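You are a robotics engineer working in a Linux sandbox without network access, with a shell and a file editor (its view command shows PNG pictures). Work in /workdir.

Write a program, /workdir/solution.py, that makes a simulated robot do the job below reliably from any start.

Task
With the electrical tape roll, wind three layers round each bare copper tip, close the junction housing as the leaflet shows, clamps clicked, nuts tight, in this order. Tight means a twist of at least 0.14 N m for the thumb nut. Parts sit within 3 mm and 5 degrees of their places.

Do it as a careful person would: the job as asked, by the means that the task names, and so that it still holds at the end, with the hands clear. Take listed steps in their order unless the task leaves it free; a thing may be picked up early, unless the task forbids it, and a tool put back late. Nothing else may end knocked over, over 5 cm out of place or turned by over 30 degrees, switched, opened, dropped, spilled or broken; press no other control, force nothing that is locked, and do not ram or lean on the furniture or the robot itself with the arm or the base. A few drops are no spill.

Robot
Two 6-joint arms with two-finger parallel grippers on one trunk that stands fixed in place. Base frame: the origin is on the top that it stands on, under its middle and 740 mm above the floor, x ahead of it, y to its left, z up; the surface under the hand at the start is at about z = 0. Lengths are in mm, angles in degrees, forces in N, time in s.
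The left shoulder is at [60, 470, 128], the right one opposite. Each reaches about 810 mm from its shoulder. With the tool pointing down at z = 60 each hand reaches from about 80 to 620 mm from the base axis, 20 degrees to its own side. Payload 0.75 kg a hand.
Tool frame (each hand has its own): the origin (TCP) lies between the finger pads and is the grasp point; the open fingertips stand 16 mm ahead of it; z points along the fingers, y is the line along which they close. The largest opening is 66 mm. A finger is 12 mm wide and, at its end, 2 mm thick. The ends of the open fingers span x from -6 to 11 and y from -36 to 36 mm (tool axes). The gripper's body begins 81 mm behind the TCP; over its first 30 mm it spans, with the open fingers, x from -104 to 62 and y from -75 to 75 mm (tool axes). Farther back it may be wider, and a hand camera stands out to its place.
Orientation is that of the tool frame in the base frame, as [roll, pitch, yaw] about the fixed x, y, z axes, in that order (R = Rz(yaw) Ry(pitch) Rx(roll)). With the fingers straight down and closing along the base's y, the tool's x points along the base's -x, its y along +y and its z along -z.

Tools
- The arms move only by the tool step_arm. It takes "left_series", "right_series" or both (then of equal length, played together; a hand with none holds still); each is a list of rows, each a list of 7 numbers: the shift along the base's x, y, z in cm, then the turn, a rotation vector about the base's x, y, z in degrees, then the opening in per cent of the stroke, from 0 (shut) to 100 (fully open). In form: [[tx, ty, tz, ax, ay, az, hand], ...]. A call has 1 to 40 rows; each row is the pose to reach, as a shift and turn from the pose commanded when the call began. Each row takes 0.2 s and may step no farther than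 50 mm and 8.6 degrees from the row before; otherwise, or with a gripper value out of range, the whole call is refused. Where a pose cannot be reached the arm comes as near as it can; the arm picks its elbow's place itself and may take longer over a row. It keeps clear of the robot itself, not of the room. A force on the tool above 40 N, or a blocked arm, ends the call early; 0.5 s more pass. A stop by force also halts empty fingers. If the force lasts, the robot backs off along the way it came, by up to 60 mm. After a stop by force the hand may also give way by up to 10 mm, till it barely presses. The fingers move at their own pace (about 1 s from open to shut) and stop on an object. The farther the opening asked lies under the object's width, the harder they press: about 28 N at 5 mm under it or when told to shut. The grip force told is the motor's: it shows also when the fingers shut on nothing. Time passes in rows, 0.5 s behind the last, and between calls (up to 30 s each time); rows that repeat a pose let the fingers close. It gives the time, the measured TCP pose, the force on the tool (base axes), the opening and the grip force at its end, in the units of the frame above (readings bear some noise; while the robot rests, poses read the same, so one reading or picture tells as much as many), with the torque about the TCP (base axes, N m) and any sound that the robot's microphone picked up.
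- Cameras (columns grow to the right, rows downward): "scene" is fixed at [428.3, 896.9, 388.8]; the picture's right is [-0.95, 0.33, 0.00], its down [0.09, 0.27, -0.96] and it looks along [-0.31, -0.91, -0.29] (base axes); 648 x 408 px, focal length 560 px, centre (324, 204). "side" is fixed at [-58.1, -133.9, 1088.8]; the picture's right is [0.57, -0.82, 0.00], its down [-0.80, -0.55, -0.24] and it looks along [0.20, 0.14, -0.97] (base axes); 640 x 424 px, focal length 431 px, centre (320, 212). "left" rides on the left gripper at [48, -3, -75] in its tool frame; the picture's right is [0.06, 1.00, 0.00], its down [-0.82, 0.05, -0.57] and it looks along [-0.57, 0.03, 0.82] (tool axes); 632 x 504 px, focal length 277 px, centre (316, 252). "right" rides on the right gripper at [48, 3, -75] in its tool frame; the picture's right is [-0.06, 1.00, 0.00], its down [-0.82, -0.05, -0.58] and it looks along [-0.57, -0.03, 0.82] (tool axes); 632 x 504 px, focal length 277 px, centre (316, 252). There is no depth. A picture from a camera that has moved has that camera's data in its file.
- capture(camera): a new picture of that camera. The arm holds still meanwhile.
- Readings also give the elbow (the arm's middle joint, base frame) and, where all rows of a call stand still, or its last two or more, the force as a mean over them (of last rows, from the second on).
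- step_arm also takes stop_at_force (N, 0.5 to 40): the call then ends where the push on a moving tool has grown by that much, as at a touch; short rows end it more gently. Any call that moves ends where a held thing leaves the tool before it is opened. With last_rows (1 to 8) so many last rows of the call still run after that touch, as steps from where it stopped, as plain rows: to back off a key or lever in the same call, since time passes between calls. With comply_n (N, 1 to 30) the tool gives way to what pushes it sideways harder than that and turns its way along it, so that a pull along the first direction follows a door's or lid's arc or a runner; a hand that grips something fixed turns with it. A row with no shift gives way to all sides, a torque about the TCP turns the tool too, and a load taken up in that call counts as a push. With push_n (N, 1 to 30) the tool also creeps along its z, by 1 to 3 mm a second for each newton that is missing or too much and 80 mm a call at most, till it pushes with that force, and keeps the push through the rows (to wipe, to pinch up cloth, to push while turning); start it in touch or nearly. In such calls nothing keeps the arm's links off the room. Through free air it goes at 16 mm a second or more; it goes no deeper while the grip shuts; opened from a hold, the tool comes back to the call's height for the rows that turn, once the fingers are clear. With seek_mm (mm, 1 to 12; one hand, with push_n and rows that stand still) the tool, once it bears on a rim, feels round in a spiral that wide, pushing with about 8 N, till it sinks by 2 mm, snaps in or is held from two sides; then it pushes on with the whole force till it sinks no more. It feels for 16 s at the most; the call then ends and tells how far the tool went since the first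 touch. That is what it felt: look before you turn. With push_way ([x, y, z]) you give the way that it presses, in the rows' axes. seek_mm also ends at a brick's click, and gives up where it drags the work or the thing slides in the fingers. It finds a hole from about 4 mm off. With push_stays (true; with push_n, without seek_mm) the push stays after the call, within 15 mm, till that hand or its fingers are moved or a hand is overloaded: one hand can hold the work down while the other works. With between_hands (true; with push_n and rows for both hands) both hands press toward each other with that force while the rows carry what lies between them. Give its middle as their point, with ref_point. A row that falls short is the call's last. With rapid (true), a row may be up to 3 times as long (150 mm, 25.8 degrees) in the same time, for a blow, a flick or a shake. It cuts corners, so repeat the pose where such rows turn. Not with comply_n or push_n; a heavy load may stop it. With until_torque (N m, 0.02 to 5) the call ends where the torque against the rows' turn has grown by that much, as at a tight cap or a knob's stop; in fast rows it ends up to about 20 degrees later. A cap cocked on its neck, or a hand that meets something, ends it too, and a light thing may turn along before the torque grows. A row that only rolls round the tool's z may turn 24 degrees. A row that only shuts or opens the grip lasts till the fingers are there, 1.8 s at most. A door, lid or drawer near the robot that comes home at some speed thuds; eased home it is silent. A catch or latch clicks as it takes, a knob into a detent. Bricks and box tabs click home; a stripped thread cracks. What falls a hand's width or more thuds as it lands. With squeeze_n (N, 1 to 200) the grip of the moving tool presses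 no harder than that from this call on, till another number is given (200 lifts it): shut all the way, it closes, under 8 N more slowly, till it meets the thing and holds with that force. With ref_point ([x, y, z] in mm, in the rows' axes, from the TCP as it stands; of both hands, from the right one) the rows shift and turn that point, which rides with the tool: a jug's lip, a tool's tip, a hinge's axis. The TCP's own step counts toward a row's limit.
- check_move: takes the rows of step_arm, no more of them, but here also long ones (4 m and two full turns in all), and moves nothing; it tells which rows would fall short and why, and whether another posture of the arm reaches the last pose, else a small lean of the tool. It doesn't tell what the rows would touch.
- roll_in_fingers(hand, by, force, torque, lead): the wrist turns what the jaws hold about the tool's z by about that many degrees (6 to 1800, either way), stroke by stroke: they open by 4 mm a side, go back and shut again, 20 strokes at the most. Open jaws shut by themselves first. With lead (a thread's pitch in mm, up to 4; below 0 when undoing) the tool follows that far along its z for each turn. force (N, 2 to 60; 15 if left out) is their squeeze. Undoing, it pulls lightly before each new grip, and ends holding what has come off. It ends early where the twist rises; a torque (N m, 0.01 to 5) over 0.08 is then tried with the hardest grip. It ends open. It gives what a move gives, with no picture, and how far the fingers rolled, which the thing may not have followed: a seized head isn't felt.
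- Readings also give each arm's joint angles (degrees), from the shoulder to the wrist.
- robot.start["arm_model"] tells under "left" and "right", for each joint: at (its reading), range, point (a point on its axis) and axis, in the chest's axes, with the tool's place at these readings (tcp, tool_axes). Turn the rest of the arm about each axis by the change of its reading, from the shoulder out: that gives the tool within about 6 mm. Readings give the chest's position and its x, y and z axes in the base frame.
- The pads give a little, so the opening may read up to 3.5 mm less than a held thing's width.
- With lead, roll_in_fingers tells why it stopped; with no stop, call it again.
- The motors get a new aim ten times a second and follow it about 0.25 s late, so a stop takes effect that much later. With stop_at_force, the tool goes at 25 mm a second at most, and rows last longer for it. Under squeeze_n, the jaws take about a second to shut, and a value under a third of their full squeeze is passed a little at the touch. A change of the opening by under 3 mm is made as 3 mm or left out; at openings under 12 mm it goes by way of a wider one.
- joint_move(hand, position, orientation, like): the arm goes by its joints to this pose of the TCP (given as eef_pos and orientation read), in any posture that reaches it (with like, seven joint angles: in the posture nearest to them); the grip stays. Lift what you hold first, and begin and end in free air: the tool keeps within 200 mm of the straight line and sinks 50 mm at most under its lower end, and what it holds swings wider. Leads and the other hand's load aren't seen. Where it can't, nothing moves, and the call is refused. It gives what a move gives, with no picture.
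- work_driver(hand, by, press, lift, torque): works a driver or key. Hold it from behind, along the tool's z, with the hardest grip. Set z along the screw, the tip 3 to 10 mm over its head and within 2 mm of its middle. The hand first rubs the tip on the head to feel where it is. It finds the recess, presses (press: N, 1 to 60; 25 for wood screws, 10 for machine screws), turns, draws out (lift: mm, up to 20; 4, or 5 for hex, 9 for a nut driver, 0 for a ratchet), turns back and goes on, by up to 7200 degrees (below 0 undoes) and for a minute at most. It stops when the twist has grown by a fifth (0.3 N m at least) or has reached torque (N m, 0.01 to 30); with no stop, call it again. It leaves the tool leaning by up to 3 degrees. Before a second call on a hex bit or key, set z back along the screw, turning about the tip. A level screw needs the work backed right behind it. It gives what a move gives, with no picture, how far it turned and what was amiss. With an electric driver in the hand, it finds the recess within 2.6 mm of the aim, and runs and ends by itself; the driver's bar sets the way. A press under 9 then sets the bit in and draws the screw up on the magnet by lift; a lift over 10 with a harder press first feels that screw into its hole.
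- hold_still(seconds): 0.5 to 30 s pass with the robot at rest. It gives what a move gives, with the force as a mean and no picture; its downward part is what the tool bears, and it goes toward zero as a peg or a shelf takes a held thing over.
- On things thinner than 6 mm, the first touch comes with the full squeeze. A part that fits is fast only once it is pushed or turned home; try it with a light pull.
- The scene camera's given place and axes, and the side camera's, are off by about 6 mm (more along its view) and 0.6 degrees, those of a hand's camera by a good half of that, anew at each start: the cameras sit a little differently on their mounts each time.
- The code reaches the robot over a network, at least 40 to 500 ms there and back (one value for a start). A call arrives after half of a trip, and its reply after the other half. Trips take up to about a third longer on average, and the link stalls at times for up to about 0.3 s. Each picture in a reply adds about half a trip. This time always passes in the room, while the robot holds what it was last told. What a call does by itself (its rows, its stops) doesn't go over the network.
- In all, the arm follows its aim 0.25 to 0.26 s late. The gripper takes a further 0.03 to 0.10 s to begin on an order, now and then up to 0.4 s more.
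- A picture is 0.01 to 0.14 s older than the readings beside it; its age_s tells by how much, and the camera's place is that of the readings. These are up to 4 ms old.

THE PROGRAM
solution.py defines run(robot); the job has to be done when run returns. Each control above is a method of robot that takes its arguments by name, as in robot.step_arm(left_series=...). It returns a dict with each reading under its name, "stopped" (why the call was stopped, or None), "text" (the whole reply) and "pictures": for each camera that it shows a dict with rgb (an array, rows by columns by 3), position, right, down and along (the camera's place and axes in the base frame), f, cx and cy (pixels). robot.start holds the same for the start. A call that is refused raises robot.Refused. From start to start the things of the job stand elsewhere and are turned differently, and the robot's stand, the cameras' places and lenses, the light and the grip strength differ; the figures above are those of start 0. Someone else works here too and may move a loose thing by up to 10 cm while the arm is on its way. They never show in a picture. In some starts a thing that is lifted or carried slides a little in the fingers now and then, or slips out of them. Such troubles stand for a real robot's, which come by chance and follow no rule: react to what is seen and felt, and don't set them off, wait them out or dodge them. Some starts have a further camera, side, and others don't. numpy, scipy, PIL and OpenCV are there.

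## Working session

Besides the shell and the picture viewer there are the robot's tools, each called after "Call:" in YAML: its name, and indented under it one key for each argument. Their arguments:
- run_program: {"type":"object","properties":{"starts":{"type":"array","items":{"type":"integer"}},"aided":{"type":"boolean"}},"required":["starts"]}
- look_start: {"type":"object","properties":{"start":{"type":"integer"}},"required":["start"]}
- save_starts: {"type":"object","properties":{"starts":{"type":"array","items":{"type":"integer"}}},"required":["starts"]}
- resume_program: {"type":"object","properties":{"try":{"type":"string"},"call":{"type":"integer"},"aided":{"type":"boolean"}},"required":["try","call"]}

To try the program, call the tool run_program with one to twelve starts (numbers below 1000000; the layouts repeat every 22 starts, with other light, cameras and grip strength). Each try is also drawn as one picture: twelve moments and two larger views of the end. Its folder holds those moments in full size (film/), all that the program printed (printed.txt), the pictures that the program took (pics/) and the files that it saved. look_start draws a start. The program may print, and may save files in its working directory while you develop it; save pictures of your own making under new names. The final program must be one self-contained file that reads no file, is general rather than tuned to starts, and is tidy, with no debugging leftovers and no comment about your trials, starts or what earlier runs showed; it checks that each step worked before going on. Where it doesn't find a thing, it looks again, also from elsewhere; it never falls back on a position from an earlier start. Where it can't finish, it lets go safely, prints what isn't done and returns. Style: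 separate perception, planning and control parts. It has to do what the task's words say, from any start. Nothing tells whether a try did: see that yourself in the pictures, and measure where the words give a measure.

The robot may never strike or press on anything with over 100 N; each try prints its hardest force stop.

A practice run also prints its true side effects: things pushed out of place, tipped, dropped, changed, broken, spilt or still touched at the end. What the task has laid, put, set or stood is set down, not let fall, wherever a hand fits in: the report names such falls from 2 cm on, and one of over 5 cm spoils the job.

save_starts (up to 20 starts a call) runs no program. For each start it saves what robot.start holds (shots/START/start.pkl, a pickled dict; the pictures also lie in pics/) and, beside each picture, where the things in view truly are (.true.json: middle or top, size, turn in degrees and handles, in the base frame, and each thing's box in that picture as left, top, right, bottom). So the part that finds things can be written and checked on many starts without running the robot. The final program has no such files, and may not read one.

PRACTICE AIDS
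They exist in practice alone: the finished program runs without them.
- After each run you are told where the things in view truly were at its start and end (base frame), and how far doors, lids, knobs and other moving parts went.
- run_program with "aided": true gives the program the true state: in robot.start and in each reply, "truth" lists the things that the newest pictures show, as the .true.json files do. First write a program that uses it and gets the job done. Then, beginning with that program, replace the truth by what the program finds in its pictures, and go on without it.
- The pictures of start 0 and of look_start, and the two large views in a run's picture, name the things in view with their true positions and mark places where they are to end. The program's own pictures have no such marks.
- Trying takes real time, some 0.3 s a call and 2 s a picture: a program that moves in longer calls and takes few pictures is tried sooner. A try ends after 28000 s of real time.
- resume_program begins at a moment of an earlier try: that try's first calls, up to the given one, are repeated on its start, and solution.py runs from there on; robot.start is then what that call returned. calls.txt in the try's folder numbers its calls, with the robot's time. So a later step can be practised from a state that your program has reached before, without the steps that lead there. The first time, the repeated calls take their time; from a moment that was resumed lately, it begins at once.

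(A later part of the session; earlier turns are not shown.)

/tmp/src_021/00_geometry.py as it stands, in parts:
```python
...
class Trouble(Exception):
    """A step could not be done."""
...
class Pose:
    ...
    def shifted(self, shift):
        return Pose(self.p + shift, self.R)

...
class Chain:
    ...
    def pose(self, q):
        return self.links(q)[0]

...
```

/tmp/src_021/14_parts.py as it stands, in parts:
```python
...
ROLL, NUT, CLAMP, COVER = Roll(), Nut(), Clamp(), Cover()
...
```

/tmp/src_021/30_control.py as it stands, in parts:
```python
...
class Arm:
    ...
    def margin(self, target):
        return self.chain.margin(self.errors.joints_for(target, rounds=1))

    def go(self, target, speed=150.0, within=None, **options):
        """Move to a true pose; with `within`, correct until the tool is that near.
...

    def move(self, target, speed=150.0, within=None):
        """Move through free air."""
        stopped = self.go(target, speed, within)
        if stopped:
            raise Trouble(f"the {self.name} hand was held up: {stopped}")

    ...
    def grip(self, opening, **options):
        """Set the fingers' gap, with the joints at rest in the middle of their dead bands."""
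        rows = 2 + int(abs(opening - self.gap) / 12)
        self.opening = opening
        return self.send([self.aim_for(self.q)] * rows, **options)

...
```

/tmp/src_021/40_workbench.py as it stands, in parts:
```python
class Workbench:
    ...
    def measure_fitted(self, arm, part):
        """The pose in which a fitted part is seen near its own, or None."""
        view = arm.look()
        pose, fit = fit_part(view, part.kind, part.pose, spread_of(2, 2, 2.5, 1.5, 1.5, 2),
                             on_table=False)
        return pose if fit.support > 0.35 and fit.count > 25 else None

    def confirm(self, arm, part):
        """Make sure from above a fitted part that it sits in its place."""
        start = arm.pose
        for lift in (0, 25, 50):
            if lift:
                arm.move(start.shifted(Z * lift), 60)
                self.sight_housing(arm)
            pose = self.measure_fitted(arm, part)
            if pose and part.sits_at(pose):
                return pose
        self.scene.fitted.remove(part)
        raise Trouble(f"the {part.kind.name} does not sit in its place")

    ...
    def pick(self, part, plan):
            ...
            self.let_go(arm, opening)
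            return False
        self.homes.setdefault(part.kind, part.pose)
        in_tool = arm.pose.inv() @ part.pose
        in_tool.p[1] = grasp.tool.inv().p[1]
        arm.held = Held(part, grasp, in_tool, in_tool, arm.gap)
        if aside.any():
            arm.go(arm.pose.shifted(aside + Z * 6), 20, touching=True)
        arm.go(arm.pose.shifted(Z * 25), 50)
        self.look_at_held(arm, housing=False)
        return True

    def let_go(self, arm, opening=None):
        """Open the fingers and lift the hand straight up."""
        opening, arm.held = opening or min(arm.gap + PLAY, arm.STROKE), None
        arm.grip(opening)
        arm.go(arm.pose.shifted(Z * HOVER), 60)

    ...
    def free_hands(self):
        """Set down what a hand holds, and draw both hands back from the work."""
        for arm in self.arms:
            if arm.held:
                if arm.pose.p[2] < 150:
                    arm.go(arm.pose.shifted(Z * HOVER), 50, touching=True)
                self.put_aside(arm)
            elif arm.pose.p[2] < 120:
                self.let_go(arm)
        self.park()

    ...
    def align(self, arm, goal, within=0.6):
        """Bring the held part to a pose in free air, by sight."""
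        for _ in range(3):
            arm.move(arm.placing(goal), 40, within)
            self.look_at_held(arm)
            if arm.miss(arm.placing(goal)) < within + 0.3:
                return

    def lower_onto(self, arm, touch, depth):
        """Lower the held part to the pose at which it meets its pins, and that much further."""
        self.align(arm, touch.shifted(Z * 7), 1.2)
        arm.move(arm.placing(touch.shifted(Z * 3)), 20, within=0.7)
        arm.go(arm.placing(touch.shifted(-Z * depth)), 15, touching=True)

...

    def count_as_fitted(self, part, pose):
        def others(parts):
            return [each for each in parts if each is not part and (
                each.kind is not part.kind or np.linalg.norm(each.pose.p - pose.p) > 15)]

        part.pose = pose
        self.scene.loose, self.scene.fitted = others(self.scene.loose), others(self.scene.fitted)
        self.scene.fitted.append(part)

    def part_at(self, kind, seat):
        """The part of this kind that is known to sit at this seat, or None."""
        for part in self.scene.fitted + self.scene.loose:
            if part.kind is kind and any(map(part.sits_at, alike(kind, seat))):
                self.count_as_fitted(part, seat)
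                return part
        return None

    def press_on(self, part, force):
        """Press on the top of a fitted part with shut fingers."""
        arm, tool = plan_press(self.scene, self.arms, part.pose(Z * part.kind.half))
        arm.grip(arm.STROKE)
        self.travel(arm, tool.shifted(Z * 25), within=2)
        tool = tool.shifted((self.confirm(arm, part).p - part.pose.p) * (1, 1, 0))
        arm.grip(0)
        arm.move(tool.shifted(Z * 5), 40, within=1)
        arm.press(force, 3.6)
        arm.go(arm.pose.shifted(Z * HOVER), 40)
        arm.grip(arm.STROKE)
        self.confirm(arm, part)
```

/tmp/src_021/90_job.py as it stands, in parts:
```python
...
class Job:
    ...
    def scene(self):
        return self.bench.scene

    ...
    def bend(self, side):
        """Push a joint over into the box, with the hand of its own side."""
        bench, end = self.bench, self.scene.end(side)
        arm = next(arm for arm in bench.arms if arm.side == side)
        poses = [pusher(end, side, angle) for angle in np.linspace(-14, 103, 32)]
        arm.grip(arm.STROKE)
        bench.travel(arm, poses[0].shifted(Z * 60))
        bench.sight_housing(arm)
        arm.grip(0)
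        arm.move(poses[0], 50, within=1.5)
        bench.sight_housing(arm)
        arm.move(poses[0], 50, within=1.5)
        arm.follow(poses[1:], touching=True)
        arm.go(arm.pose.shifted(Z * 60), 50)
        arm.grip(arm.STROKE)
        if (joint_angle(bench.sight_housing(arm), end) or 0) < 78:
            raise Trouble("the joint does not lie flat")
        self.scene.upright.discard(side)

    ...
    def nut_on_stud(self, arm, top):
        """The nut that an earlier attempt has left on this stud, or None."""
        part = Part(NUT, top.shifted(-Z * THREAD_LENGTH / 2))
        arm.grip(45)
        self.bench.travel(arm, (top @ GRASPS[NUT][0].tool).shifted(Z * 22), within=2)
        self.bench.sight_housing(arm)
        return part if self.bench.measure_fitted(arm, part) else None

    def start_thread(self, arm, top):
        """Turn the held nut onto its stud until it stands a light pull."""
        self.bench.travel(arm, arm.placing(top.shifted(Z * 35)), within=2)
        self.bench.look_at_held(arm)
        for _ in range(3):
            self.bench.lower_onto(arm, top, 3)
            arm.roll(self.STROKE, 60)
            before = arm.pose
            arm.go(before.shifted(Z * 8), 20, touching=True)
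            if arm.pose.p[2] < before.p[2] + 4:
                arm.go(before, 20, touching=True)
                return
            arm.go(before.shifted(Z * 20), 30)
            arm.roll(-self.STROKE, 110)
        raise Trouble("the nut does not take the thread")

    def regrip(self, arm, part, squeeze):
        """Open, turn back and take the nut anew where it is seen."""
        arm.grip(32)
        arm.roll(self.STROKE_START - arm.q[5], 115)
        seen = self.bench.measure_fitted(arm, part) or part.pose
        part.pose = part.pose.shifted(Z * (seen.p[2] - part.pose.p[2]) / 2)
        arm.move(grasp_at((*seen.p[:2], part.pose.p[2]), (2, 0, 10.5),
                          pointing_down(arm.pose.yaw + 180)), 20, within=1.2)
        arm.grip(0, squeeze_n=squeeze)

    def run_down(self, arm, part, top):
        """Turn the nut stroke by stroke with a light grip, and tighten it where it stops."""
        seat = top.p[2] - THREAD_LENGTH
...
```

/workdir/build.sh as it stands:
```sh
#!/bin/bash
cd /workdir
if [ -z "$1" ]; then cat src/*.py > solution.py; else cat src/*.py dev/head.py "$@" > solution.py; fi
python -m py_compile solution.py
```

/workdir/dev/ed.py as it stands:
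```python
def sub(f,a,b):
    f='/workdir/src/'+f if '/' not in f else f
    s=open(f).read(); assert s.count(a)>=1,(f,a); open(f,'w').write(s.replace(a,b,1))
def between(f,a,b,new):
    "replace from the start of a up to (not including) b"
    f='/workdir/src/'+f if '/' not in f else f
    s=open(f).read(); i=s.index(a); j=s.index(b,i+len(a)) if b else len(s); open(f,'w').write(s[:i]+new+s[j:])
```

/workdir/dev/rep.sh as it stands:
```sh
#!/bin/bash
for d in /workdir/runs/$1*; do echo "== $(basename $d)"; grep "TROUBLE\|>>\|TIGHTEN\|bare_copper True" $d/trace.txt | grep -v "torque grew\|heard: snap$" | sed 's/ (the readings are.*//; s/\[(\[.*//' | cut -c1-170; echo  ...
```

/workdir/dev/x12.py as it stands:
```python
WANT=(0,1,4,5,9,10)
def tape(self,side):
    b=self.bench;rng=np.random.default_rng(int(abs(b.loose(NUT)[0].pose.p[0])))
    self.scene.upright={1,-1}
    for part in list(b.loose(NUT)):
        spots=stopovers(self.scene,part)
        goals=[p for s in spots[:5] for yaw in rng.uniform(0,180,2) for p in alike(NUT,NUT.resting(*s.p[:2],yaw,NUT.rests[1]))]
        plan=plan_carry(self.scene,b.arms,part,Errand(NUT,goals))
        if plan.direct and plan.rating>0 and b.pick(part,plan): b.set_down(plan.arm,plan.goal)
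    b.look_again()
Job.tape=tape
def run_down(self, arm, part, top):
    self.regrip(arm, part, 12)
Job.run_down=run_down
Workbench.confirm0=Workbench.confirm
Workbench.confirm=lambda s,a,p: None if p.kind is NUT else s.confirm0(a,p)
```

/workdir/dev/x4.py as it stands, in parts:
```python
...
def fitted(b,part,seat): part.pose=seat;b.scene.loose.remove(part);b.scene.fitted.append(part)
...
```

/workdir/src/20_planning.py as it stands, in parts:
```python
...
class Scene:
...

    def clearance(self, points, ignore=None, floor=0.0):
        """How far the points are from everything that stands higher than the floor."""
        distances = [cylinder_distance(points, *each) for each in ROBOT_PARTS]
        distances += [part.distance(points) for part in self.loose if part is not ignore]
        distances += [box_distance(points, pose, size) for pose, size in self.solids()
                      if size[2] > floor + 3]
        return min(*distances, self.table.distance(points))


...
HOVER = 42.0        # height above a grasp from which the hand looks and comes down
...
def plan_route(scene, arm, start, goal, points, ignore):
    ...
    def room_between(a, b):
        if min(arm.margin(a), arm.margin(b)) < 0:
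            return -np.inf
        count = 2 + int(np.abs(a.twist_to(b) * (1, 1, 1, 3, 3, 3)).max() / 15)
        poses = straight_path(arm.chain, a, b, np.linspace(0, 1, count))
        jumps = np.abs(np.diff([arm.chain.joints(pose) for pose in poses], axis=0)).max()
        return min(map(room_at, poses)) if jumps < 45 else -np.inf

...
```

```bash
cd /workdir && cat > /tmp/e2.py <<'EOF'
exec(open('/workdir/dev/ed.py').read())
sub('40_workbench.py','fit.support > 0.35 and fit.count > 25','fit.support > 0.55 and fit.count > 25')
between('40_workbench.py','    def count_as_fitted','    def part_at','''    def count_as_fitted(self, part, pose):
        part.pose = pose
        self.scene.forget(part)
        self.scene.fitted.append(part)

''')
sub('40_workbench.py','        self.scene.fitted.remove(part)\n','        self.scene.forget(part)\n')
sub('20_planning.py','    def clearance(self','''    def forget(self, part):
        """Drop a part, and any other of its kind that was thought to be in its place."""
        for parts in (self.loose, self.fitted):
            parts[:] = [each for each in parts if each.kind is not part.kind
                        or np.linalg.norm(each.pose.p - part.pose.p) > 15]

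    def clearance(self''')
sub('90_job.py','''        return part if self.bench.measure_fitted(arm, part) else None''','''        self.scene.forget(part)
        return part if self.bench.measure_fitted(arm, part) else None''')
sub('90_job.py','''        for _ in range(3):
            self.bench.lower_onto(arm, top, 3)''','''        for aside in (0, 1.5, -1.5):
            self.bench.lower_onto(arm, top.shifted(aside * arm.pose.R[:, 0]), 3)''')
sub('90_job.py','before.p[2] + 4:','before.p[2] + 5:')
sub('90_job.py','''        arm.grip(0, squeeze_n=squeeze)
''','''        arm.grip(0, squeeze_n=squeeze)
        if arm.gap < 1.5 * NUT.half[0]:
            raise Trouble("the nut is not on its stud")
''')
EOF
python /tmp/e2.py; grep -h -A3 "start_thread" runs/02[01]_*/trace.txt | grep "start_thread<" | awk '{print}' | head -60
```

```text
#38 r start_thread<nut [172.5  65.1 114. ] t 208.1
#39 r start_thread<nut [172.4  66.8 112.9] t 210.0
#40 r start_thread<nut [172.6  67.  113.2] t 211.8
#41 r start_thread<nut [173.6  67.1 113.1] t 213.7
#42 r start_thread<nut [173.4  65.8 112.5] t 215.5
#45 r start_thread<nut [173.   65.2  78.5] t 234.4
#46 r start_thread<nut [172.4  65.4  76.7] t 240.4
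  . 242.1 r start_thread<nut 4 [172.4  64.9  78.2] F [ -0.1  -4.5 -16.8] g 19.5 
  . 243.1 r start_thread<nut 2 [172.4  65.   78. ] F [ 3.1 11.7  0.5] g 19.5 
#51 r start_thread<nut [173.6 -63.3 111.6] t 283.6
#52 r start_thread<nut [174.3 -62.5 111.6] t 285.4
#53 r start_thread<nut [175.7 -62.5 112.1] t 287.3
#54 r start_thread<nut [176.7 -62.9 111.8] t 289.1
#55 r start_thread<nut [175.4 -63.  111.9] t 291.0
#58 r start_thread<nut [173.6 -63.   77.5] t 300.2
#59 r start_thread<nut [173.  -63.3  76.1] t 306.2
  . 307.9 r start_thread<nut 4 [173.3 -63.7  77.6] F [  2.    5.8 -13. ] g 20.8 
  . 308.9 r start_thread<nut 2 [173.4 -63.8  77.6] F [3.5 4.5 0.2] g 20.8 
#38 r start_thread<nut [173.8 -33.4 109.4] t 211.1
#39 r start_thread<nut [173.2 -33.9 109.4] t 212.8
#40 r start_thread<nut [173.7 -33.4 109.5] t 214.5
#41 r start_thread<nut [173.3 -35.4 109.3] t 216.2
#42 r start_thread<nut [173.  -35.4 109.4] t 218.0
#45 r start_thread<nut [173.  -33.4  76.5] t 228.8
#46 r start_thread<nut [172.4 -33.2  75.3] t 234.8
  . 236.4 r start_thread<nut 4 [172.4 -33.8  76.9] F [  0.8  -0.7 -16.5] g 19.6 
  . 237.4 r start_thread<nut 2 [172.4 -33.8  76.8] F [1.7 2.4 5.2] g 19.6 
#51 r start_thread<nut [ 174.6 -162.6  113.2] t 278.9
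#52 r start_thread<nut [ 174.2 -160.8  114. ] t 280.6
#53 r start_thread<nut [ 174.5 -161.3  114.3] t 282.4
#54 r start_thread<nut [ 175.1 -161.   113.9] t 284.1
#55 r start_thread<nut [ 174.7 -161.8  114. ] t 285.8
#58 r start_thread<nut [ 174.  -162.7   76.9] t 294.4
#59 r start_thread<nut [ 174.  -162.4   74.9] t 300.4
  . 301.8 r start_thread<nut 4 [ 174.2 -162.9   76.5] F [  1.5   3.6 -17.2] g 19.6 
  . 302.8 r start_thread<nut 2 [ 174.1 -162.9   76.4] F [-0.6  0.2  4.8] g 19.6 
#38 r start_thread<nut [178.9 -36.  113.6] t 237.5
#39 r start_thread<nut [178.2 -35.  113.9] t 239.9
#40 r start_thread<nut [179.2 -34.5 114.1] t 242.2
#41 r start_thread<nut [180.2 -34.3 113.6] t 244.6
#42 r start_thread<nut [179.4 -35.1 113.7] t 246.9
#45 r start_thread<nut [178.9 -36.6  77.1] t 260.4
#46 r start_thread<nut [179.5 -36.6  76.4] t 266.9
  . 269.1 r start_thread<nut 4 [179.5 -36.8  77.7] F [  0.   -0.9 -17.4] g 19.4 
  . 270.3 r start_thread<nut 2 [179.4 -36.9  77.5] F [-0.3  1.7  4.2] g 19.4 
#51 r start_thread<nut [ 178.2 -164.6  114.6] t 317.6
#52 r start_thread<nut [ 179.2 -163.5  115.2] t 319.9
#53 r start_thread<nut [ 180.6 -162.2  115.2] t 322.3
#54 r start_thread<nut [ 181.5 -162.7  114.8] t 324.6
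#55 r start_thread<nut [ 181.5 -163.6  115. ] t 326.9
#58 r start_thread<nut [ 178.  -165.7   78.3] t 337.7
#59 r start_thread<nut [ 178.5 -164.8   77.1] t 344.2
  . 346.4 r start_thread<nut 4 [ 178.7 -165.3   79.3] F [  0.8   2.2 -18.4] g 19.3 
  . 347.6 r start_thread<nut 2 [ 178.6 -165.3   79.2] F [-0.7 -2.1  9. ] g 19.3 
#39 r start_thread<nut [182.   15.  113.4] t 251.2
#40 r start_thread<nut [181.1  15.  112.2] t 253.3
#41 r start_thread<nut [182.   14.3 110.5] t 255.5
#42 r start_thread<nut [182.   14.2 110.1] t 257.6
#43 r start_thread<nut [181.4  12.5 110. ] t 259.8
#46 r start_thread<nut [181.9  15.7  77.7] t 277.6
```

```bash
cd /workdir && timeout 500 python dev/fake.py 3 2>&1 | tail -8; ./build.sh dev/x12.py
```

```text
solution.py:2235: DeprecationWarning: Pickle, copy, and deepcopy support will be removed from itertools in Python 3.14.
  _P(open('cp_%s.pkl'%name,'wb')).dump(JOB[0].__dict__)
All steps are done.
calls 187 clock 358.3999999999997
```

Call:
run_program:
  starts: [60,61,62,65,51,33]
  aided: true

```text
start 60: the program ran to its end; ended at 561 s after 302 calls; force stops 0; side effects: none; picture: runs/022_start60/film.png
truly, at the start (base frame, mm): electrical tape roll middle [32.0, -260.0, 9.0], turned -69.0 degrees; junction housing middle [180.0, 0.0, 29.0], turned -90.0 degrees; junction cover middle [269.0, 313.0, 10.0], turned -88.0 degrees; lead clamp middle [72.0, 161.0, 8.0], turned 112.0 degrees; thumb nut middle [283.0, -308.0, 8.0], turned 55.0 degrees; lead clamp middle [18.0, 265.0, 8.0], turned -7.0 degrees; thumb nut middle [173.0, -268.0, 8.0], turned 116.0 degrees; leaflet middle [522.0, 98.0, 133.0], turned -87.0 degrees; red twisted joint middle [166.0, 45.0, 62.0], turned to 0.0 degrees (shut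 0.0, open 90.0); blue twisted joint middle [194.0, -45.0, 62.0], turned to 0.0 degrees (shut 0.0, open 90.0); taping card middle [485.0, -291.0, 133.0], turned -82.0 degrees; jointed plug lead middle [311.0, 281.0, 5.0]; dead lead plug middle [361.0, 490.0, 8.0], turned -175.0 degrees
truly, at the end (base frame, mm): electrical tape roll middle [32.0, -260.0, 9.0], turned -69.0 degrees; junction housing middle [180.0, 0.0, 29.0], turned -90.0 degrees; junction cover middle [269.0, 313.0, 10.0], turned -88.0 degrees; lead clamp middle [72.0, 161.0, 8.0], turned 112.0 degrees; thumb nut middle [180.0, 64.0, 65.0], turned 133.0 degrees; lead clamp middle [18.0, 265.0, 8.0], turned -7.0 degrees; thumb nut middle [180.0, -64.0, 65.0], turned -109.0 degrees; jointed plug lead middle [311.0, 281.0, 5.0]; dead lead plug middle [361.0, 490.0, 8.0], turned -175.0 degrees; taping card middle [485.0, -291.0, 133.0], turned -82.0 degrees
truly, parts that move: red twisted joint turns from 0 (shut) to 90 (open) degrees: 0 at the start, 0 to 90 on the way, 90 at the end; blue twisted joint turns from 0 (shut) to 90 (open) degrees: 0 at the start, 0 to 90 on the way, 90 at the end
All steps are done.

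start 61: the program ran to its end; ended at 554 s after 278 calls; force stops 0; side effects: none; picture: runs/022_start61/film.png
truly, at the start (base frame, mm): electrical tape roll middle [23.0, -237.0, 9.0], turned -134.0 degrees; junction housing middle [180.0, 0.0, 29.0], turned -90.0 degrees; junction cover middle [185.0, 294.0, 10.0], turned -109.0 degrees; lead clamp middle [26.0, 146.0, 8.0], turned -40.0 degrees; thumb nut middle [74.0, 92.0, 8.0], turned -26.0 degrees; lead clamp middle [62.0, 221.0, 8.0], turned -16.0 degrees; thumb nut middle [173.0, -329.0, 8.0], turned 40.0 degrees; blue twisted joint middle [194.0, -45.0, 62.0], turned to 0.0 degrees (shut 0.0, open 90.0); red twisted joint middle [166.0, 45.0, 62.0], turned to 0.0 degrees (shut 0.0, open 90.0); leaflet middle [525.0, 123.0, 133.0], turned -87.0 degrees; taping card middle [495.0, -253.0, 133.0], turned -94.0 degrees; jointed plug lead middle [311.0, 281.0, 5.0]; dead lead plug middle [361.0, 490.0, 8.0], turned -175.0 degrees
truly, at the end (base frame, mm): electrical tape roll middle [23.0, -237.0, 9.0], turned -134.0 degrees; junction housing middle [180.0, 0.0, 29.0], turned -90.0 degrees; junction cover middle [185.0, 294.0, 10.0], turned -109.0 degrees; lead clamp middle [26.0, 146.0, 8.0], turned -40.0 degrees; thumb nut middle [180.0, 64.0, 65.0], turned -113.0 degrees; lead clamp middle [62.0, 221.0, 8.0], turned -16.0 degrees; thumb nut middle [180.0, -64.0, 65.0], turned 112.0 degrees; jointed plug lead middle [311.0, 281.0, 5.0]; dead lead plug middle [361.0, 490.0, 8.0], turned -175.0 degrees; taping card middle [495.0, -253.0, 133.0], turned -94.0 degrees
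truly, parts that move: blue twisted joint turns from 0 (shut) to 90 (open) degrees: 0 at the start, 0 to 90 on the way, 90 at the end; red twisted joint turns from 0 (shut) to 90 (open) degrees: 0 at the start, 0 to 90 on the way, 90 at the end
All steps are done.

start 62: the program ran to its end; ended at 872 s after 359 calls; force stops 0; side effects: none; picture: runs/022_start62/film.png
truly, at the start (base frame, mm): electrical tape roll middle [175.0, -287.0, 9.0], turned 8.0 degrees; junction housing middle [180.0, 0.0, 29.0], turned -90.0 degrees; junction cover middle [163.0, 294.0, 10.0], turned -25.0 degrees; lead clamp middle [92.0, 99.0, 8.0], turned 72.0 degrees; thumb nut middle [30.0, -202.0, 8.0], turned -63.0 degrees; lead clamp middle [84.0, 180.0, 8.0], turned -13.0 degrees; thumb nut middle [325.0, -64.0, 8.0], turned -32.0 degrees; blue twisted joint middle [194.0, -45.0, 62.0], turned to 0.0 degrees (shut 0.0, open 90.0); taping card middle [482.0, -266.0, 133.0], turned -79.0 degrees; leaflet middle [529.0, 141.0, 133.0], turned -89.0 degrees; red twisted joint middle [166.0, 45.0, 62.0], turned to 0.0 degrees (shut 0.0, open 90.0); jointed plug lead middle [311.0, 281.0, 5.0]; dead lead plug middle [361.0, 490.0, 8.0], turned -175.0 degrees
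truly, at the end (base frame, mm): electrical tape roll middle [175.0, -287.0, 9.0], turned 8.0 degrees; junction housing middle [180.0, 0.0, 29.0], turned -90.0 degrees; junction cover middle [163.0, 294.0, 10.0], turned -25.0 degrees; lead clamp middle [92.0, 99.0, 8.0], turned 72.0 degrees; thumb nut middle [180.0, -64.0, 65.0], turned 111.0 degrees; lead clamp middle [84.0, 180.0, 8.0], turned -13.0 degrees; thumb nut middle [180.0, 64.0, 65.0], turned 133.0 degrees; jointed plug lead middle [311.0, 281.0, 5.0]; dead lead plug middle [361.0, 490.0, 8.0], turned -175.0 degrees; taping card middle [482.0, -266.0, 133.0], turned -79.0 degrees; leaflet middle [529.0, 141.0, 133.0], turned -89.0 degrees
truly, parts that move: blue twisted joint turns from 0 (shut) to 90 (open) degrees: 0 at the start, 0 to 90 on the way, 90 at the end; red twisted joint turns from 0 (shut) to 90 (open) degrees: 0 at the start, 0 to 90 on the way, 90 at the end
All steps are done.

start 65: the program ran to its end; ended at 689 s after 295 calls; force stops 0; side effects: none; picture: runs/022_start65/film.png
truly, at the start (base frame, mm): electrical tape roll middle [15.0, -293.0, 9.0], turned -116.0 degrees; junction housing middle [180.0, 0.0, 29.0], turned -90.0 degrees; junction cover middle [169.0, 303.0, 10.0], turned -165.0 degrees; lead clamp middle [319.0, 3.0, 8.0], turned 0.0 degrees; thumb nut middle [266.0, -256.0, 8.0], turned -130.0 degrees; lead clamp middle [73.0, 86.0, 8.0], turned -47.0 degrees; thumb nut middle [64.0, -204.0, 8.0], turned 13.0 degrees; red twisted joint middle [166.0, 45.0, 62.0], turned to 0.0 degrees (shut 0.0, open 90.0); blue twisted joint middle [194.0, -45.0, 62.0], turned to 0.0 degrees (shut 0.0, open 90.0); leaflet middle [522.0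, 207.0, 133.0], turned -86.0 degrees; taping card middle [496.0, -217.0, 133.0], turned -74.0 degrees; jointed plug lead middle [310.0, 281.0, 5.0]
truly, at the end (base frame, mm): electrical tape roll middle [15.0, -293.0, 9.0], turned -116.0 degrees; junction housing middle [180.0, 0.0, 29.0], turned -90.0 degrees; junction cover middle [169.0, 303.0, 10.0], turned -165.0 degrees; lead clamp middle [319.0, 3.0, 8.0], turned 0.0 degrees; thumb nut middle [180.0, 64.0, 65.0], turned 178.0 degrees; lead clamp middle [73.0, 86.0, 8.0], turned -47.0 degrees; thumb nut middle [180.0, -64.0, 65.0], turned -27.0 degrees; jointed plug lead middle [310.0, 281.0, 5.0]; dead lead plug middle [361.0, 490.0, 8.0], turned -175.0 degrees; taping card middle [496.0, -217.0, 133.0], turned -74.0 degrees; leaflet middle [522.0, 207.0, 133.0], turned -86.0 degrees; blue twisted joint middle [194.0, -7.0, 24.0], turned to 90.0 degrees (shut 0.0, open 90.0)
truly, parts that move: red twisted joint turns from 0 (shut) to 90 (open) degrees: 0 at the start, 0 to 90 on the way, 90 at the end; blue twisted joint turns from 0 (shut) to 90 (open) degrees: 0 at the start, 0 to 90 on the way, 90 at the end
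All steps are done.

start 51: the program ran to its end; ended at 439 s after 231 calls; force stops 0; side effects: none; picture: runs/022_start51/film.png
truly, at the start (base frame, mm): electrical tape roll middle [137.0, -240.0, 9.0], turned 55.0 degrees; junction housing middle [180.0, 0.0, 29.0], turned -90.0 degrees; junction cover middle [183.0, 324.0, 10.0], turned -98.0 degrees; lead clamp middle [75.0, 324.0, 8.0], turned 42.0 degrees; thumb nut middle [295.0, -305.0, 8.0], turned 114.0 degrees; lead clamp middle [72.0, 197.0, 8.0], turned 54.0 degrees; thumb nut middle [15.0, -106.0, 8.0], turned 16.0 degrees; leaflet middle [488.0, 167.0, 133.0], turned -90.0 degrees; blue twisted joint middle [194.0, -45.0, 62.0], turned to 0.0 degrees (shut 0.0, open 90.0); jointed plug lead middle [311.0, 281.0, 5.0]; taping card middle [506.0, -197.0, 133.0], turned -94.0 degrees; red twisted joint middle [166.0, 45.0, 62.0], turned to 0.0 degrees (shut 0.0, open 90.0); dead lead plug middle [361.0, 490.0, 8.0], turned -175.0 degrees
truly, at the end (base frame, mm): electrical tape roll middle [137.0, -240.0, 9.0], turned 55.0 degrees; junction housing middle [180.0, 0.0, 29.0], turned -90.0 degrees; junction cover middle [183.0, 324.0, 10.0], turned -98.0 degrees; lead clamp middle [75.0, 324.0, 8.0], turned 42.0 degrees; thumb nut middle [180.0, 64.0, 65.0], turned -2.0 degrees; lead clamp middle [72.0, 197.0, 8.0], turned 54.0 degrees; thumb nut middle [180.0, -64.0, 65.0], turned -52.0 degrees; jointed plug lead middle [311.0, 281.0, 5.0]; dead lead plug middle [361.0, 490.0, 8.0], turned -175.0 degrees; taping card middle [506.0, -197.0, 133.0], turned -94.0 degrees; leaflet middle [488.0, 167.0, 133.0], turned -90.0 degrees
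truly, parts that move: blue twisted joint turns from 0 (shut) to 90 (open) degrees: 0 at the start, 0 to 90 on the way, 90 at the end; red twisted joint turns from 0 (shut) to 90 (open) degrees: 0 at the start, 0 to 90 on the way, 90 at the end
All steps are done.

start 33: the program ran to its end; ended at 293 s after 156 calls; force stops 0; side effects: none; picture: runs/022_start33/film.png
truly, at the start (base frame, mm): electrical tape roll middle [25.0, -205.0, 9.0], turned -58.0 degrees; junction housing middle [180.0, 0.0, 29.0], turned -90.0 degrees; junction cover middle [221.0, 321.0, 10.0], turned -74.0 degrees; lead clamp middle [308.0, -12.0, 8.0], turned 10.0 degrees; thumb nut middle [86.0, -90.0, 8.0], turned 133.0 degrees; lead clamp middle [37.0, 223.0, 8.0], turned 88.0 degrees; thumb nut middle [154.0, -302.0, 8.0], turned -160.0 degrees; leaflet middle [507.0, 174.0, 133.0], turned -91.0 degrees; blue twisted joint middle [194.0, -45.0, 62.0], turned to 0.0 degrees (shut 0.0, open 90.0); red twisted joint middle [166.0, 45.0, 62.0], turned to 0.0 degrees (shut 0.0, open 90.0); taping card middle [500.0, -274.0, 133.0], turned -93.0 degrees; jointed plug lead middle [311.0, 281.0, 5.0]; dead lead plug middle [361.0, 490.0, 8.0], turned -175.0 degrees
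truly, at the end (base frame, mm): electrical tape roll middle [25.0, -205.0, 9.0], turned -58.0 degrees; junction housing middle [180.0, 0.0, 29.0], turned -90.0 degrees; junction cover middle [221.0, 321.0, 10.0], turned -74.0 degrees; lead clamp middle [308.0, -12.0, 8.0], turned 10.0 degrees; thumb nut middle [38.0, -97.0, 8.0], turned 61.0 degrees; lead clamp middle [37.0, 223.0, 8.0], turned 88.0 degrees; thumb nut middle [302.0, 62.0, 10.0], turned -166.0 degrees; jointed plug lead middle [311.0, 281.0, 5.0]; dead lead plug middle [361.0, 490.0, 8.0], turned -175.0 degrees; taping card middle [500.0, -274.0, 133.0], turned -93.0 degrees; leaflet middle [507.0, 174.0, 133.0], turned -91.0 degrees
truly, parts that move: blue twisted joint turns from 0 (shut) to 90 (open) degrees: 0 at the start, 0 to 90 on the way, 90 at the end; red twisted joint turns from 0 (shut) to 90 (open) degrees: 0 at the start, 0 to 90 on the way, 90 at the end
Trouble with the left nut: the thumb nut has left the fingers
Trouble with the left nut: the left arm does not reach [ 82. -89. 159.]
Trouble with the left nut: the left arm does not reach [ 82. -91. 161.]
Trouble with the left nut: the left arm does not reach [ 81. -91. 164.]
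Not done: the left nut, the right nut
```

```bash
cd /workdir && dev/rep.sh 022; grep -n "^plan\|STEP\|TROUBLE\|STOCK" runs/022_start33/trace.txt | cut -c1-260; n=$(grep -n "TROUBLE" runs/022_start33/trace.txt | head -1 | cut -d: -f1); sed -n "$((n-14)),$((n+12))p" runs/022_start33/trace.txt | cut -c1-220
```

```text
== 022_start33
  >> 282.9 l stopped in row 6 (left hand): the held thing left the tool; the commanded pose is now the measured one
TROUBLE the left nut Trouble('the thumb nut has left the fingers') 283.7
looks again: 2 picks: 2 presses: 0
== 022_start51
looks again: 2 picks: 4 presses: 0
== 022_start60
looks again: 2 picks: 6 presses: 0
== 022_start61
looks again: 2 picks: 6 presses: 0
== 022_start62
looks again: 2 picks: 8 presses: 0
== 022_start65
looks again: 2 picks: 6 presses: 0
1:STEP finding the housing and the parts 0.0 08:06:12 102 MB
233:STOCK H [178.    0.2   0. ] -0.4 [('thumb nut', array([ 82.6, -89.2,   7.9]), array([0., 0., 1.])), ('thumb nut', array([ 147.6, -303.2,    7.7]), array([0., 0., 1.])), ('lead clamp', array([306.7, -12.7,   9.1]), array([0., 1., 0.])), ('tape roll', array(
234:STEP taping the left tip 73.1 08:07:22 285 MB
235:plan thumb nut [ 82.6 -89.2   7.9] -> 9.3 left stop [300.  60.   8.] 22 [ 0.  0. -1.] [ 0.  0. -1.] 22.3s
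236:plan thumb nut [ 147.6 -303.2    7.7] -> 7.5 right direct [300.   60.   10.7] 22 [ 0.6 -0.5 -0.6] [-0.2  0.6 -0.8] 2.7s
474:STOCK H [178.    0.2   0. ] -0.4 [('thumb nut', array([301. ,  61.1,   7.8]), array([0., 0., 1.])), ('thumb nut', array([ 82.4, -89.4,   8. ]), array([0., 0., 1.])), ('lead clamp', array([306.8, -13.1,   7.6]), array([0., 1., 0.])), ('tape roll', array([  
475:STEP bending the left joint 176.1 08:09:27 302 MB
492:STEP bending the right joint 205.0 08:09:51 302 MB
509:STEP the left nut 233.6 08:10:14 302 MB
510:plan thumb nut [301.   61.1   7.8] -> 11.5 left direct [178.5  64.1  66.5] 22 [ 0.  0. -1.] [ 0.  0. -1.] 1.7s
511:plan thumb nut [ 82.4 -89.4   8. ] -> 10.4 left direct [178.5  64.1  66.5] 22 [ 0.  0. -1.] [ 0.  0. -1.] 1.5s
542:plan thumb nut [300.8  61.7  10.3] -> 8.1 right stop [360. 100.   8.] 22 [-0.1  0.6 -0.8] [ 0.7  0.4 -0.6] 14.8s
543:plan thumb nut [ 82.4 -89.4   8. ] -> 10.4 left direct [178.5  64.1  66.5] 22 [ 0.  0. -1.] [ 0.  0. -1.] 1.3s
599:TROUBLE the left nut Trouble('the thumb nut has left the fingers') 283.7
   fit thumb nut  [ 1.   0.1 -2.8 -0.2  0.3  2.3] 0.48 48
   fit thumb nut  [  0.1   0.1  -1.4  -0.4   0.3 -11.3] 0.45 46
   fit thumb nut  [-0.1 -0.   1.8  0.2 -0.4 -0.4] 0.49 77
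   fit cover  [0. 0. 0. 0. 0. 0.] 0.00 0
  . 274.8 l pick<fetch 4 [ 82.2 -89.7  25.9] F [-0.4  0.5  1.8] g 36.0 
  . 276.2 l settle<pick 4 [ 82.9 -88.6  17.3] F [-0.8 -0.6  1.5] g 36.0 
  . 277.4 l settle<pick 3 [ 82.5 -90.2  20.3] F [-0.2 10.5 -1.4] g 36.0 
  . 279.0 l grip<pick 5 [ 82.4 -90.   21.4] F [0.6 7.7 0. ] g 19.2 {'squeeze_n': 200}
  . 280.6 l pick<fetch 5 [ 82.2 -89.1  40.5] F [ 0.5 -1.8 -3.2] g 19.2 
#48 l look_at_held<pick [ 82.2 -89.1  40.5] t 280.6
   fit thumb nut off [ 1.6 -0.5  0.2 -0.1  0.  -0. ] 0.84 69
   fit thumb nut off [ 1.5 -0.5  0.3 -0.3 -0.   0. ] 0.84 69
  >> 282.9 l stopped in row 6 (left hand): the held thing left the tool; the commanded pose is now the measured one
  . 283.7 l travel<start_thread 6 [ 81.6 -88.1 115.6] F [-1.6  8.9 -2.5] g 0.0 
TROUBLE the left nut Trouble('the thumb nut has left the fingers') 283.7
  . 285.4 l grip<let_go 3 [ 81.8 -89.4 117.4] F [ 0.6 -4.8  0.5] g 14.0 
  . 286.6 l grip<let_go 3 [ 81.9 -91.  119.3] F [ 0.4 -7.4  2.1] g 28.0 
  . 287.8 l grip<let_go 3 [ 81.5 -90.9 122.1] F [-1.3  9.4 -2.3] g 42.0 
  . 292.3 l park<free_hands 19 [199.5 400.5 251.2] F [-0.2 -1.2 -2.8] g 42.0 
  . 293.4 r park<free_hands 2 [ 200.6 -398.9  247.6] F [-1.1 -1.1 -1.2] g 66.0 
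```

```bash
cd /workdir && for s in 60 62 65; do echo == $s; grep "^plan\|STEP\|TROUBLE\|find_nearby" runs/022_start$s/trace.txt | cut -c1-200; done
```

```text
== 60
STEP finding the housing and the parts 0.0 08:06:20 102 MB
STEP taping the left tip 72.9 08:07:32 284 MB
plan thumb nut [ 161.6 -270.     8.1] -> 9.3 right direct [280.    0.   10.7] 22 [-0.5  0.6 -0.6] [-0.4  0.5 -0.8] 3.7s
plan thumb nut [ 271. -312.    7.] -> 7.5 right direct [280.  -60.   10.7] 22 [ 0.5 -0.4 -0.8] [-0.5  0.5 -0.6] 1.6s
STEP bending the left joint 197.3 08:09:48 302 MB
STEP bending the right joint 226.0 08:10:12 302 MB
STEP the left nut 257.6 08:10:38 302 MB
plan thumb nut [282.    0.6   7.4] -> 11.4 right direct [174.1  62.3  66.5] 22 [ 0.  0. -1.] [ 0.  0. -1.] 1.4s
plan thumb nut [277.5 -62.8   8.1] -> 11.4 right direct [174.1  62.3  66.5] 22 [ 0.  0. -1.] [ 0.  0. -1.] 1.6s
#49 r find_nearby<fetch [281.9   2.3  62.2] t 267.1
plan thumb nut [280.4   2.6   9.3] -> 7.0 left stop [280.   80.   10.7] 22 [-0. -0. -1.] [-0. -0. -1.] 17.3s
plan thumb nut [277.5 -62.8   8.1] -> 11.4 right direct [174.1  62.3  66.5] 22 [ 0.  0. -1.] [ 0.  0. -1.] 1.4s
#51 r find_nearby<fetch [279.  -63.4  57.7] t 287.9
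plan thumb nut [280.4   2.6   9.3] -> 7.0 left stop [280.   80.   10.7] 22 [-0. -0. -1.] [-0. -0. -1.] 14.0s
plan thumb nut [277.4 -61.4   8.6] -> 7.6 right stop [ 140. -220.    8.] 22 [-0.5  0.6 -0.6] [-0.6  0.2 -0.8] 14.8s
plan thumb nut [280.4   2.6   9.3] -> 9.3 right stop [280.  80.   8.] 22 [-0.4  0.5 -0.8] [-0.4  0.7 -0.6] 24.0s
plan thumb nut [ 140.3 -219.5    8. ] -> 11.5 right direct [174.1  62.3  66.5] 22 [ 0.  0. -1.] [ 0.  0. -1.] 1.7s
STEP the right nut 428.4 08:14:28 302 MB
plan thumb nut [280.4   2.6   9.3] -> 9.3 right stop [280.  80.   8.] 22 [-0.4  0.5 -0.8] [-0.4  0.7 -0.6] 16.6s
plan thumb nut [281.2  81.6   8. ] -> 11.4 left direct [172.  -65.7  66.5] 22 [ 0.  0. -1.] [ 0.  0. -1.] 1.1s
== 62
STEP finding the housing and the parts 0.0 08:06:21 102 MB
STEP taping the left tip 97.7 08:07:50 285 MB
plan thumb nut [319.2 -63.2   7.4] -> 9.3 left direct [280.    0.   10.7] 22 [-0.3 -0.7 -0.6] [-0.4 -0.5 -0.8] 1.8s
plan thumb nut [  23.2 -202.3    7.3] -> 6.9 right direct [280.   60.   10.7] 22 [-0.8  0.  -0.6] [-0.1  0.6 -0.8] 16.0s
STEP bending the left joint 291.2 08:11:10 304 MB
STEP bending the right joint 325.8 08:11:35 304 MB
STEP the left nut 359.7 08:12:01 304 MB
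plan thumb nut [279.   60.7   7.5] -> 11.3 left direct [173.3  64.9  66.5] 22 [ 0.  0. -1.] [ 0.  0. -1.] 1.1s
plan thumb nut [277.8   0.6   8.2] -> 11.3 left direct [173.3  64.9  66.5] 22 [ 0.  0. -1.] [ 0.  0. -1.] 1.1s
#49 l find_nearby<fetch [280.1  59.7  60.1] t 374.0
plan thumb nut [279.3  61.2  10.3] -> 6.9 left stop [280.   60.   10.7] 22 [-0. -0. -1.] [ 0. -0. -1.] 12.1s
plan thumb nut [277.8   0.6   8.2] -> 11.4 left direct [173.3  64.9  66.5] 22 [ 0.  0. -1.] [ 0.  0. -1.] 1.0s
#51 l find_nearby<fetch [277.3   0.8  61.8] t 391.9
plan thumb nut [279.3  61.2  10.3] -> 6.9 left stop [280.   60.   10.7] 22 [-0. -0. -1.] [ 0. -0. -1.] 15.1s
plan thumb nut [277.5  -0.2  10.6] -> 7.0 left stop [340.   40.   10.7] 22 [ 0. -0. -1.] [ 0.  0. -1.] 22.5s
plan thumb nut [279.3  61.2  10.3] -> 6.9 left stop [280.    0.   10.7] 22 [-0. -0. -1.] [-0. -0. -1.] 18.5s
plan thumb nut [339.1  40.3  10.7] -> 9.2 left stop [280. -80.   8.] 22 [ 0.  -0.6 -0.8] [-0.4 -0.7 -0.6] 15.9s
plan thumb nut [279.3  61.2  10.3] -> 7.0 left stop [280.    0.   10.7] 22 [-0. -0. -1.] [-0. -0. -1.] 13.8s
plan thumb nut [280.1 -81.1   8. ] -> 11.2 right direct [173.3  64.9  66.5] 22 [ 0.  0. -1.] [ 0.  0. -1.] 1.1s
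STEP the right nut 649.0 08:17:46 304 MB
plan thumb nut [279.3  61.2  10.3] -> 7.0 left stop [280.    0.   10.7] 22 [-0. -0. -1.] [-0. -0. -1.] 13.0s
plan thumb nut [280.4  -1.6  10.7] -> 8.6 right stop [280.  80.   8.] 22 [-0.3  0.6 -0.8] [-0.4  0.7 -0.6] 13.3s
plan thumb nut [280.7  81.4   8. ] -> 11.4 left direct [173.6 -63.1  66.5] 22 [ 0.  0. -1.] [ 0.  0. -1.] 1.2s
== 65
STEP finding the housing and the parts 0.0 08:06:11 102 MB
STEP taping the left tip 92.1 08:07:33 285 MB
plan thumb nut [  62.4 -204.9    7.8] -> 6.6 left direct [300.  -80.   10.7] 22 [-0.2 -0.7 -0.6] [-0.2 -0.6 -0.8] 19.8s
plan thumb nut [ 265.2 -257.6    7.6] -> 9.3 right direct [300.   80.   10.7] 22 [-0.   0.8 -0.6] [-0.2  0.6 -0.8] 1.6s
STEP bending the left joint 287.2 08:11:00 303 MB
STEP bending the right joint 320.7 08:11:24 303 MB
STEP the left nut 353.6 08:11:49 303 MB
plan thumb nut [297.   79.8   8.6] -> 11.5 left direct [179.3  62.7  66.5] 22 [ 0.  0. -1.] [ 0.  0. -1.] 1.9s
plan thumb nut [300.9 -79.6   8.5] -> 11.5 right direct [179.3  62.7  66.5] 22 [ 0.  0. -1.] [ 0.  0. -1.] 1.8s
#49 l find_nearby<fetch [297.3  81.1  60.3] t 369.2
plan thumb nut [296.9  80.5  10.5] -> 9.3 right stop [ 240. -240.    8.] 22 [-0.2  0.6 -0.8] [-0.5  0.5 -0.6] 12.0s
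plan thumb nut [300.9 -79.6   8.5] -> 11.5 right direct [179.3  62.7  66.5] 22 [ 0.  0. -1.] [ 0.  0. -1.] 1.0s
#51 r find_nearby<fetch [300.4 -77.4  61.6] t 393.4
plan thumb nut [296.9  80.5  10.5] -> 9.3 right stop [ 240. -240.    8.] 22 [-0.2  0.6 -0.8] [-0.5  0.5 -0.6] 11.9s
plan thumb nut [300.9 -81.3  10.6] -> 8.6 left stop [380. 140.   8.] 22 [-0.2 -0.6 -0.8] [ 0.4  0.7 -0.6] 21.1s
plan thumb nut [ 240.1 -238.9    8. ] -> 11.5 right direct [179.3  62.7  66.5] 22 [ 0.  0. -1.] [ 0.  0. -1.] 1.1s
plan thumb nut [300.9 -81.3  10.6] -> 9.3 left stop [340. 140.   8.] 22 [-0.2 -0.6 -0.8] [ 0.4  0.7 -0.6] 16.9s
STEP the right nut 554.8 08:15:53 303 MB
plan thumb nut [300.9 -81.3  10.6] -> 9.3 left stop [340. 140.   8.] 22 [-0.2 -0.6 -0.8] [ 0.4  0.7 -0.6] 13.3s
plan thumb nut [340.5 138.4   8. ] -> 11.2 left direct [179.1 -65.3  66.5] 22 [ 0.  0. -1.] [ 0.  0. -1.] 1.0s
```

```bash
cd /workdir && cat > /tmp/e3.py <<'EOF'
exec(open('/workdir/dev/ed.py').read())
sub('30_control.py','''    def move(self, target''','''    def rise(self, height, **options):
        """Go straight up by this height, or by as much of it as is within reach."""
        poses = [self.pose.shifted(Z * part) for part in np.linspace(height, 0, 7)]
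        self.go(max(poses, key=lambda pose: min(self.margin(pose), 3)), 50, **options)

    def move(self, target''')
W='40_workbench.py'
sub(W,'''        start = arm.pose
        for lift in (0, 25, 50):
            if lift:
                arm.move(start.shifted(Z * lift), 60)
''','''        for again in range(3):
            if again:
                arm.rise(25)
''')
sub(W,'arm.go(arm.pose.shifted(Z * 25), 50)','arm.rise(25)')
sub(W,'arm.go(arm.pose.shifted(Z * HOVER), 60)','arm.rise(HOVER)')
sub(W,'arm.go(arm.pose.shifted(Z * HOVER), 50, touching=True)','arm.rise(HOVER, touching=True)')
sub(W,'arm.go(arm.pose.shifted(Z * HOVER), 40)','arm.rise(HOVER)')
sub('90_job.py','arm.go(arm.pose.shifted(Z * 60), 50)','arm.rise(60)')
sub('20_planning.py','if min(arm.margin(a), arm.margin(b)) < 0:','if min(arm.margin(a), arm.margin(b)) < min(arm.margin(start), 0):')
EOF
python /tmp/e3.py; grep -n "shifted(Z \* [0-9A-Z]*), [0-9]" src/*.py; timeout 500 python dev/fake.py 7 2>&1 | tail -3; ./build.sh dev/x0.py
```

```text
src/40_workbench.py:249:        arm.move(arm.placing(goal).shifted(Z * 7), 50, within=1)
src/40_workbench.py:310:        self.align(arm, touch.shifted(Z * 7), 1.2)
src/40_workbench.py:355:        arm.move(tool.shifted(Z * 5), 40, within=1)
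src/90_job.py:208:            arm.go(before.shifted(Z * 8), 20, touching=True)
src/90_job.py:212:            arm.go(before.shifted(Z * 20), 30)
  _P(open('cp_%s.pkl'%name,'wb')).dump(JOB[0].__dict__)
All steps are done.
calls 120 clock 239.39999999999992
```

```bash
cd /workdir && timeout 550 python dev/fake.py 7 2>&1 | tail -3
```

```text
  _P(open('cp_%s.pkl'%name,'wb')).dump(JOB[0].__dict__)
All steps are done.
calls 487 clock 864.6000000000006
```

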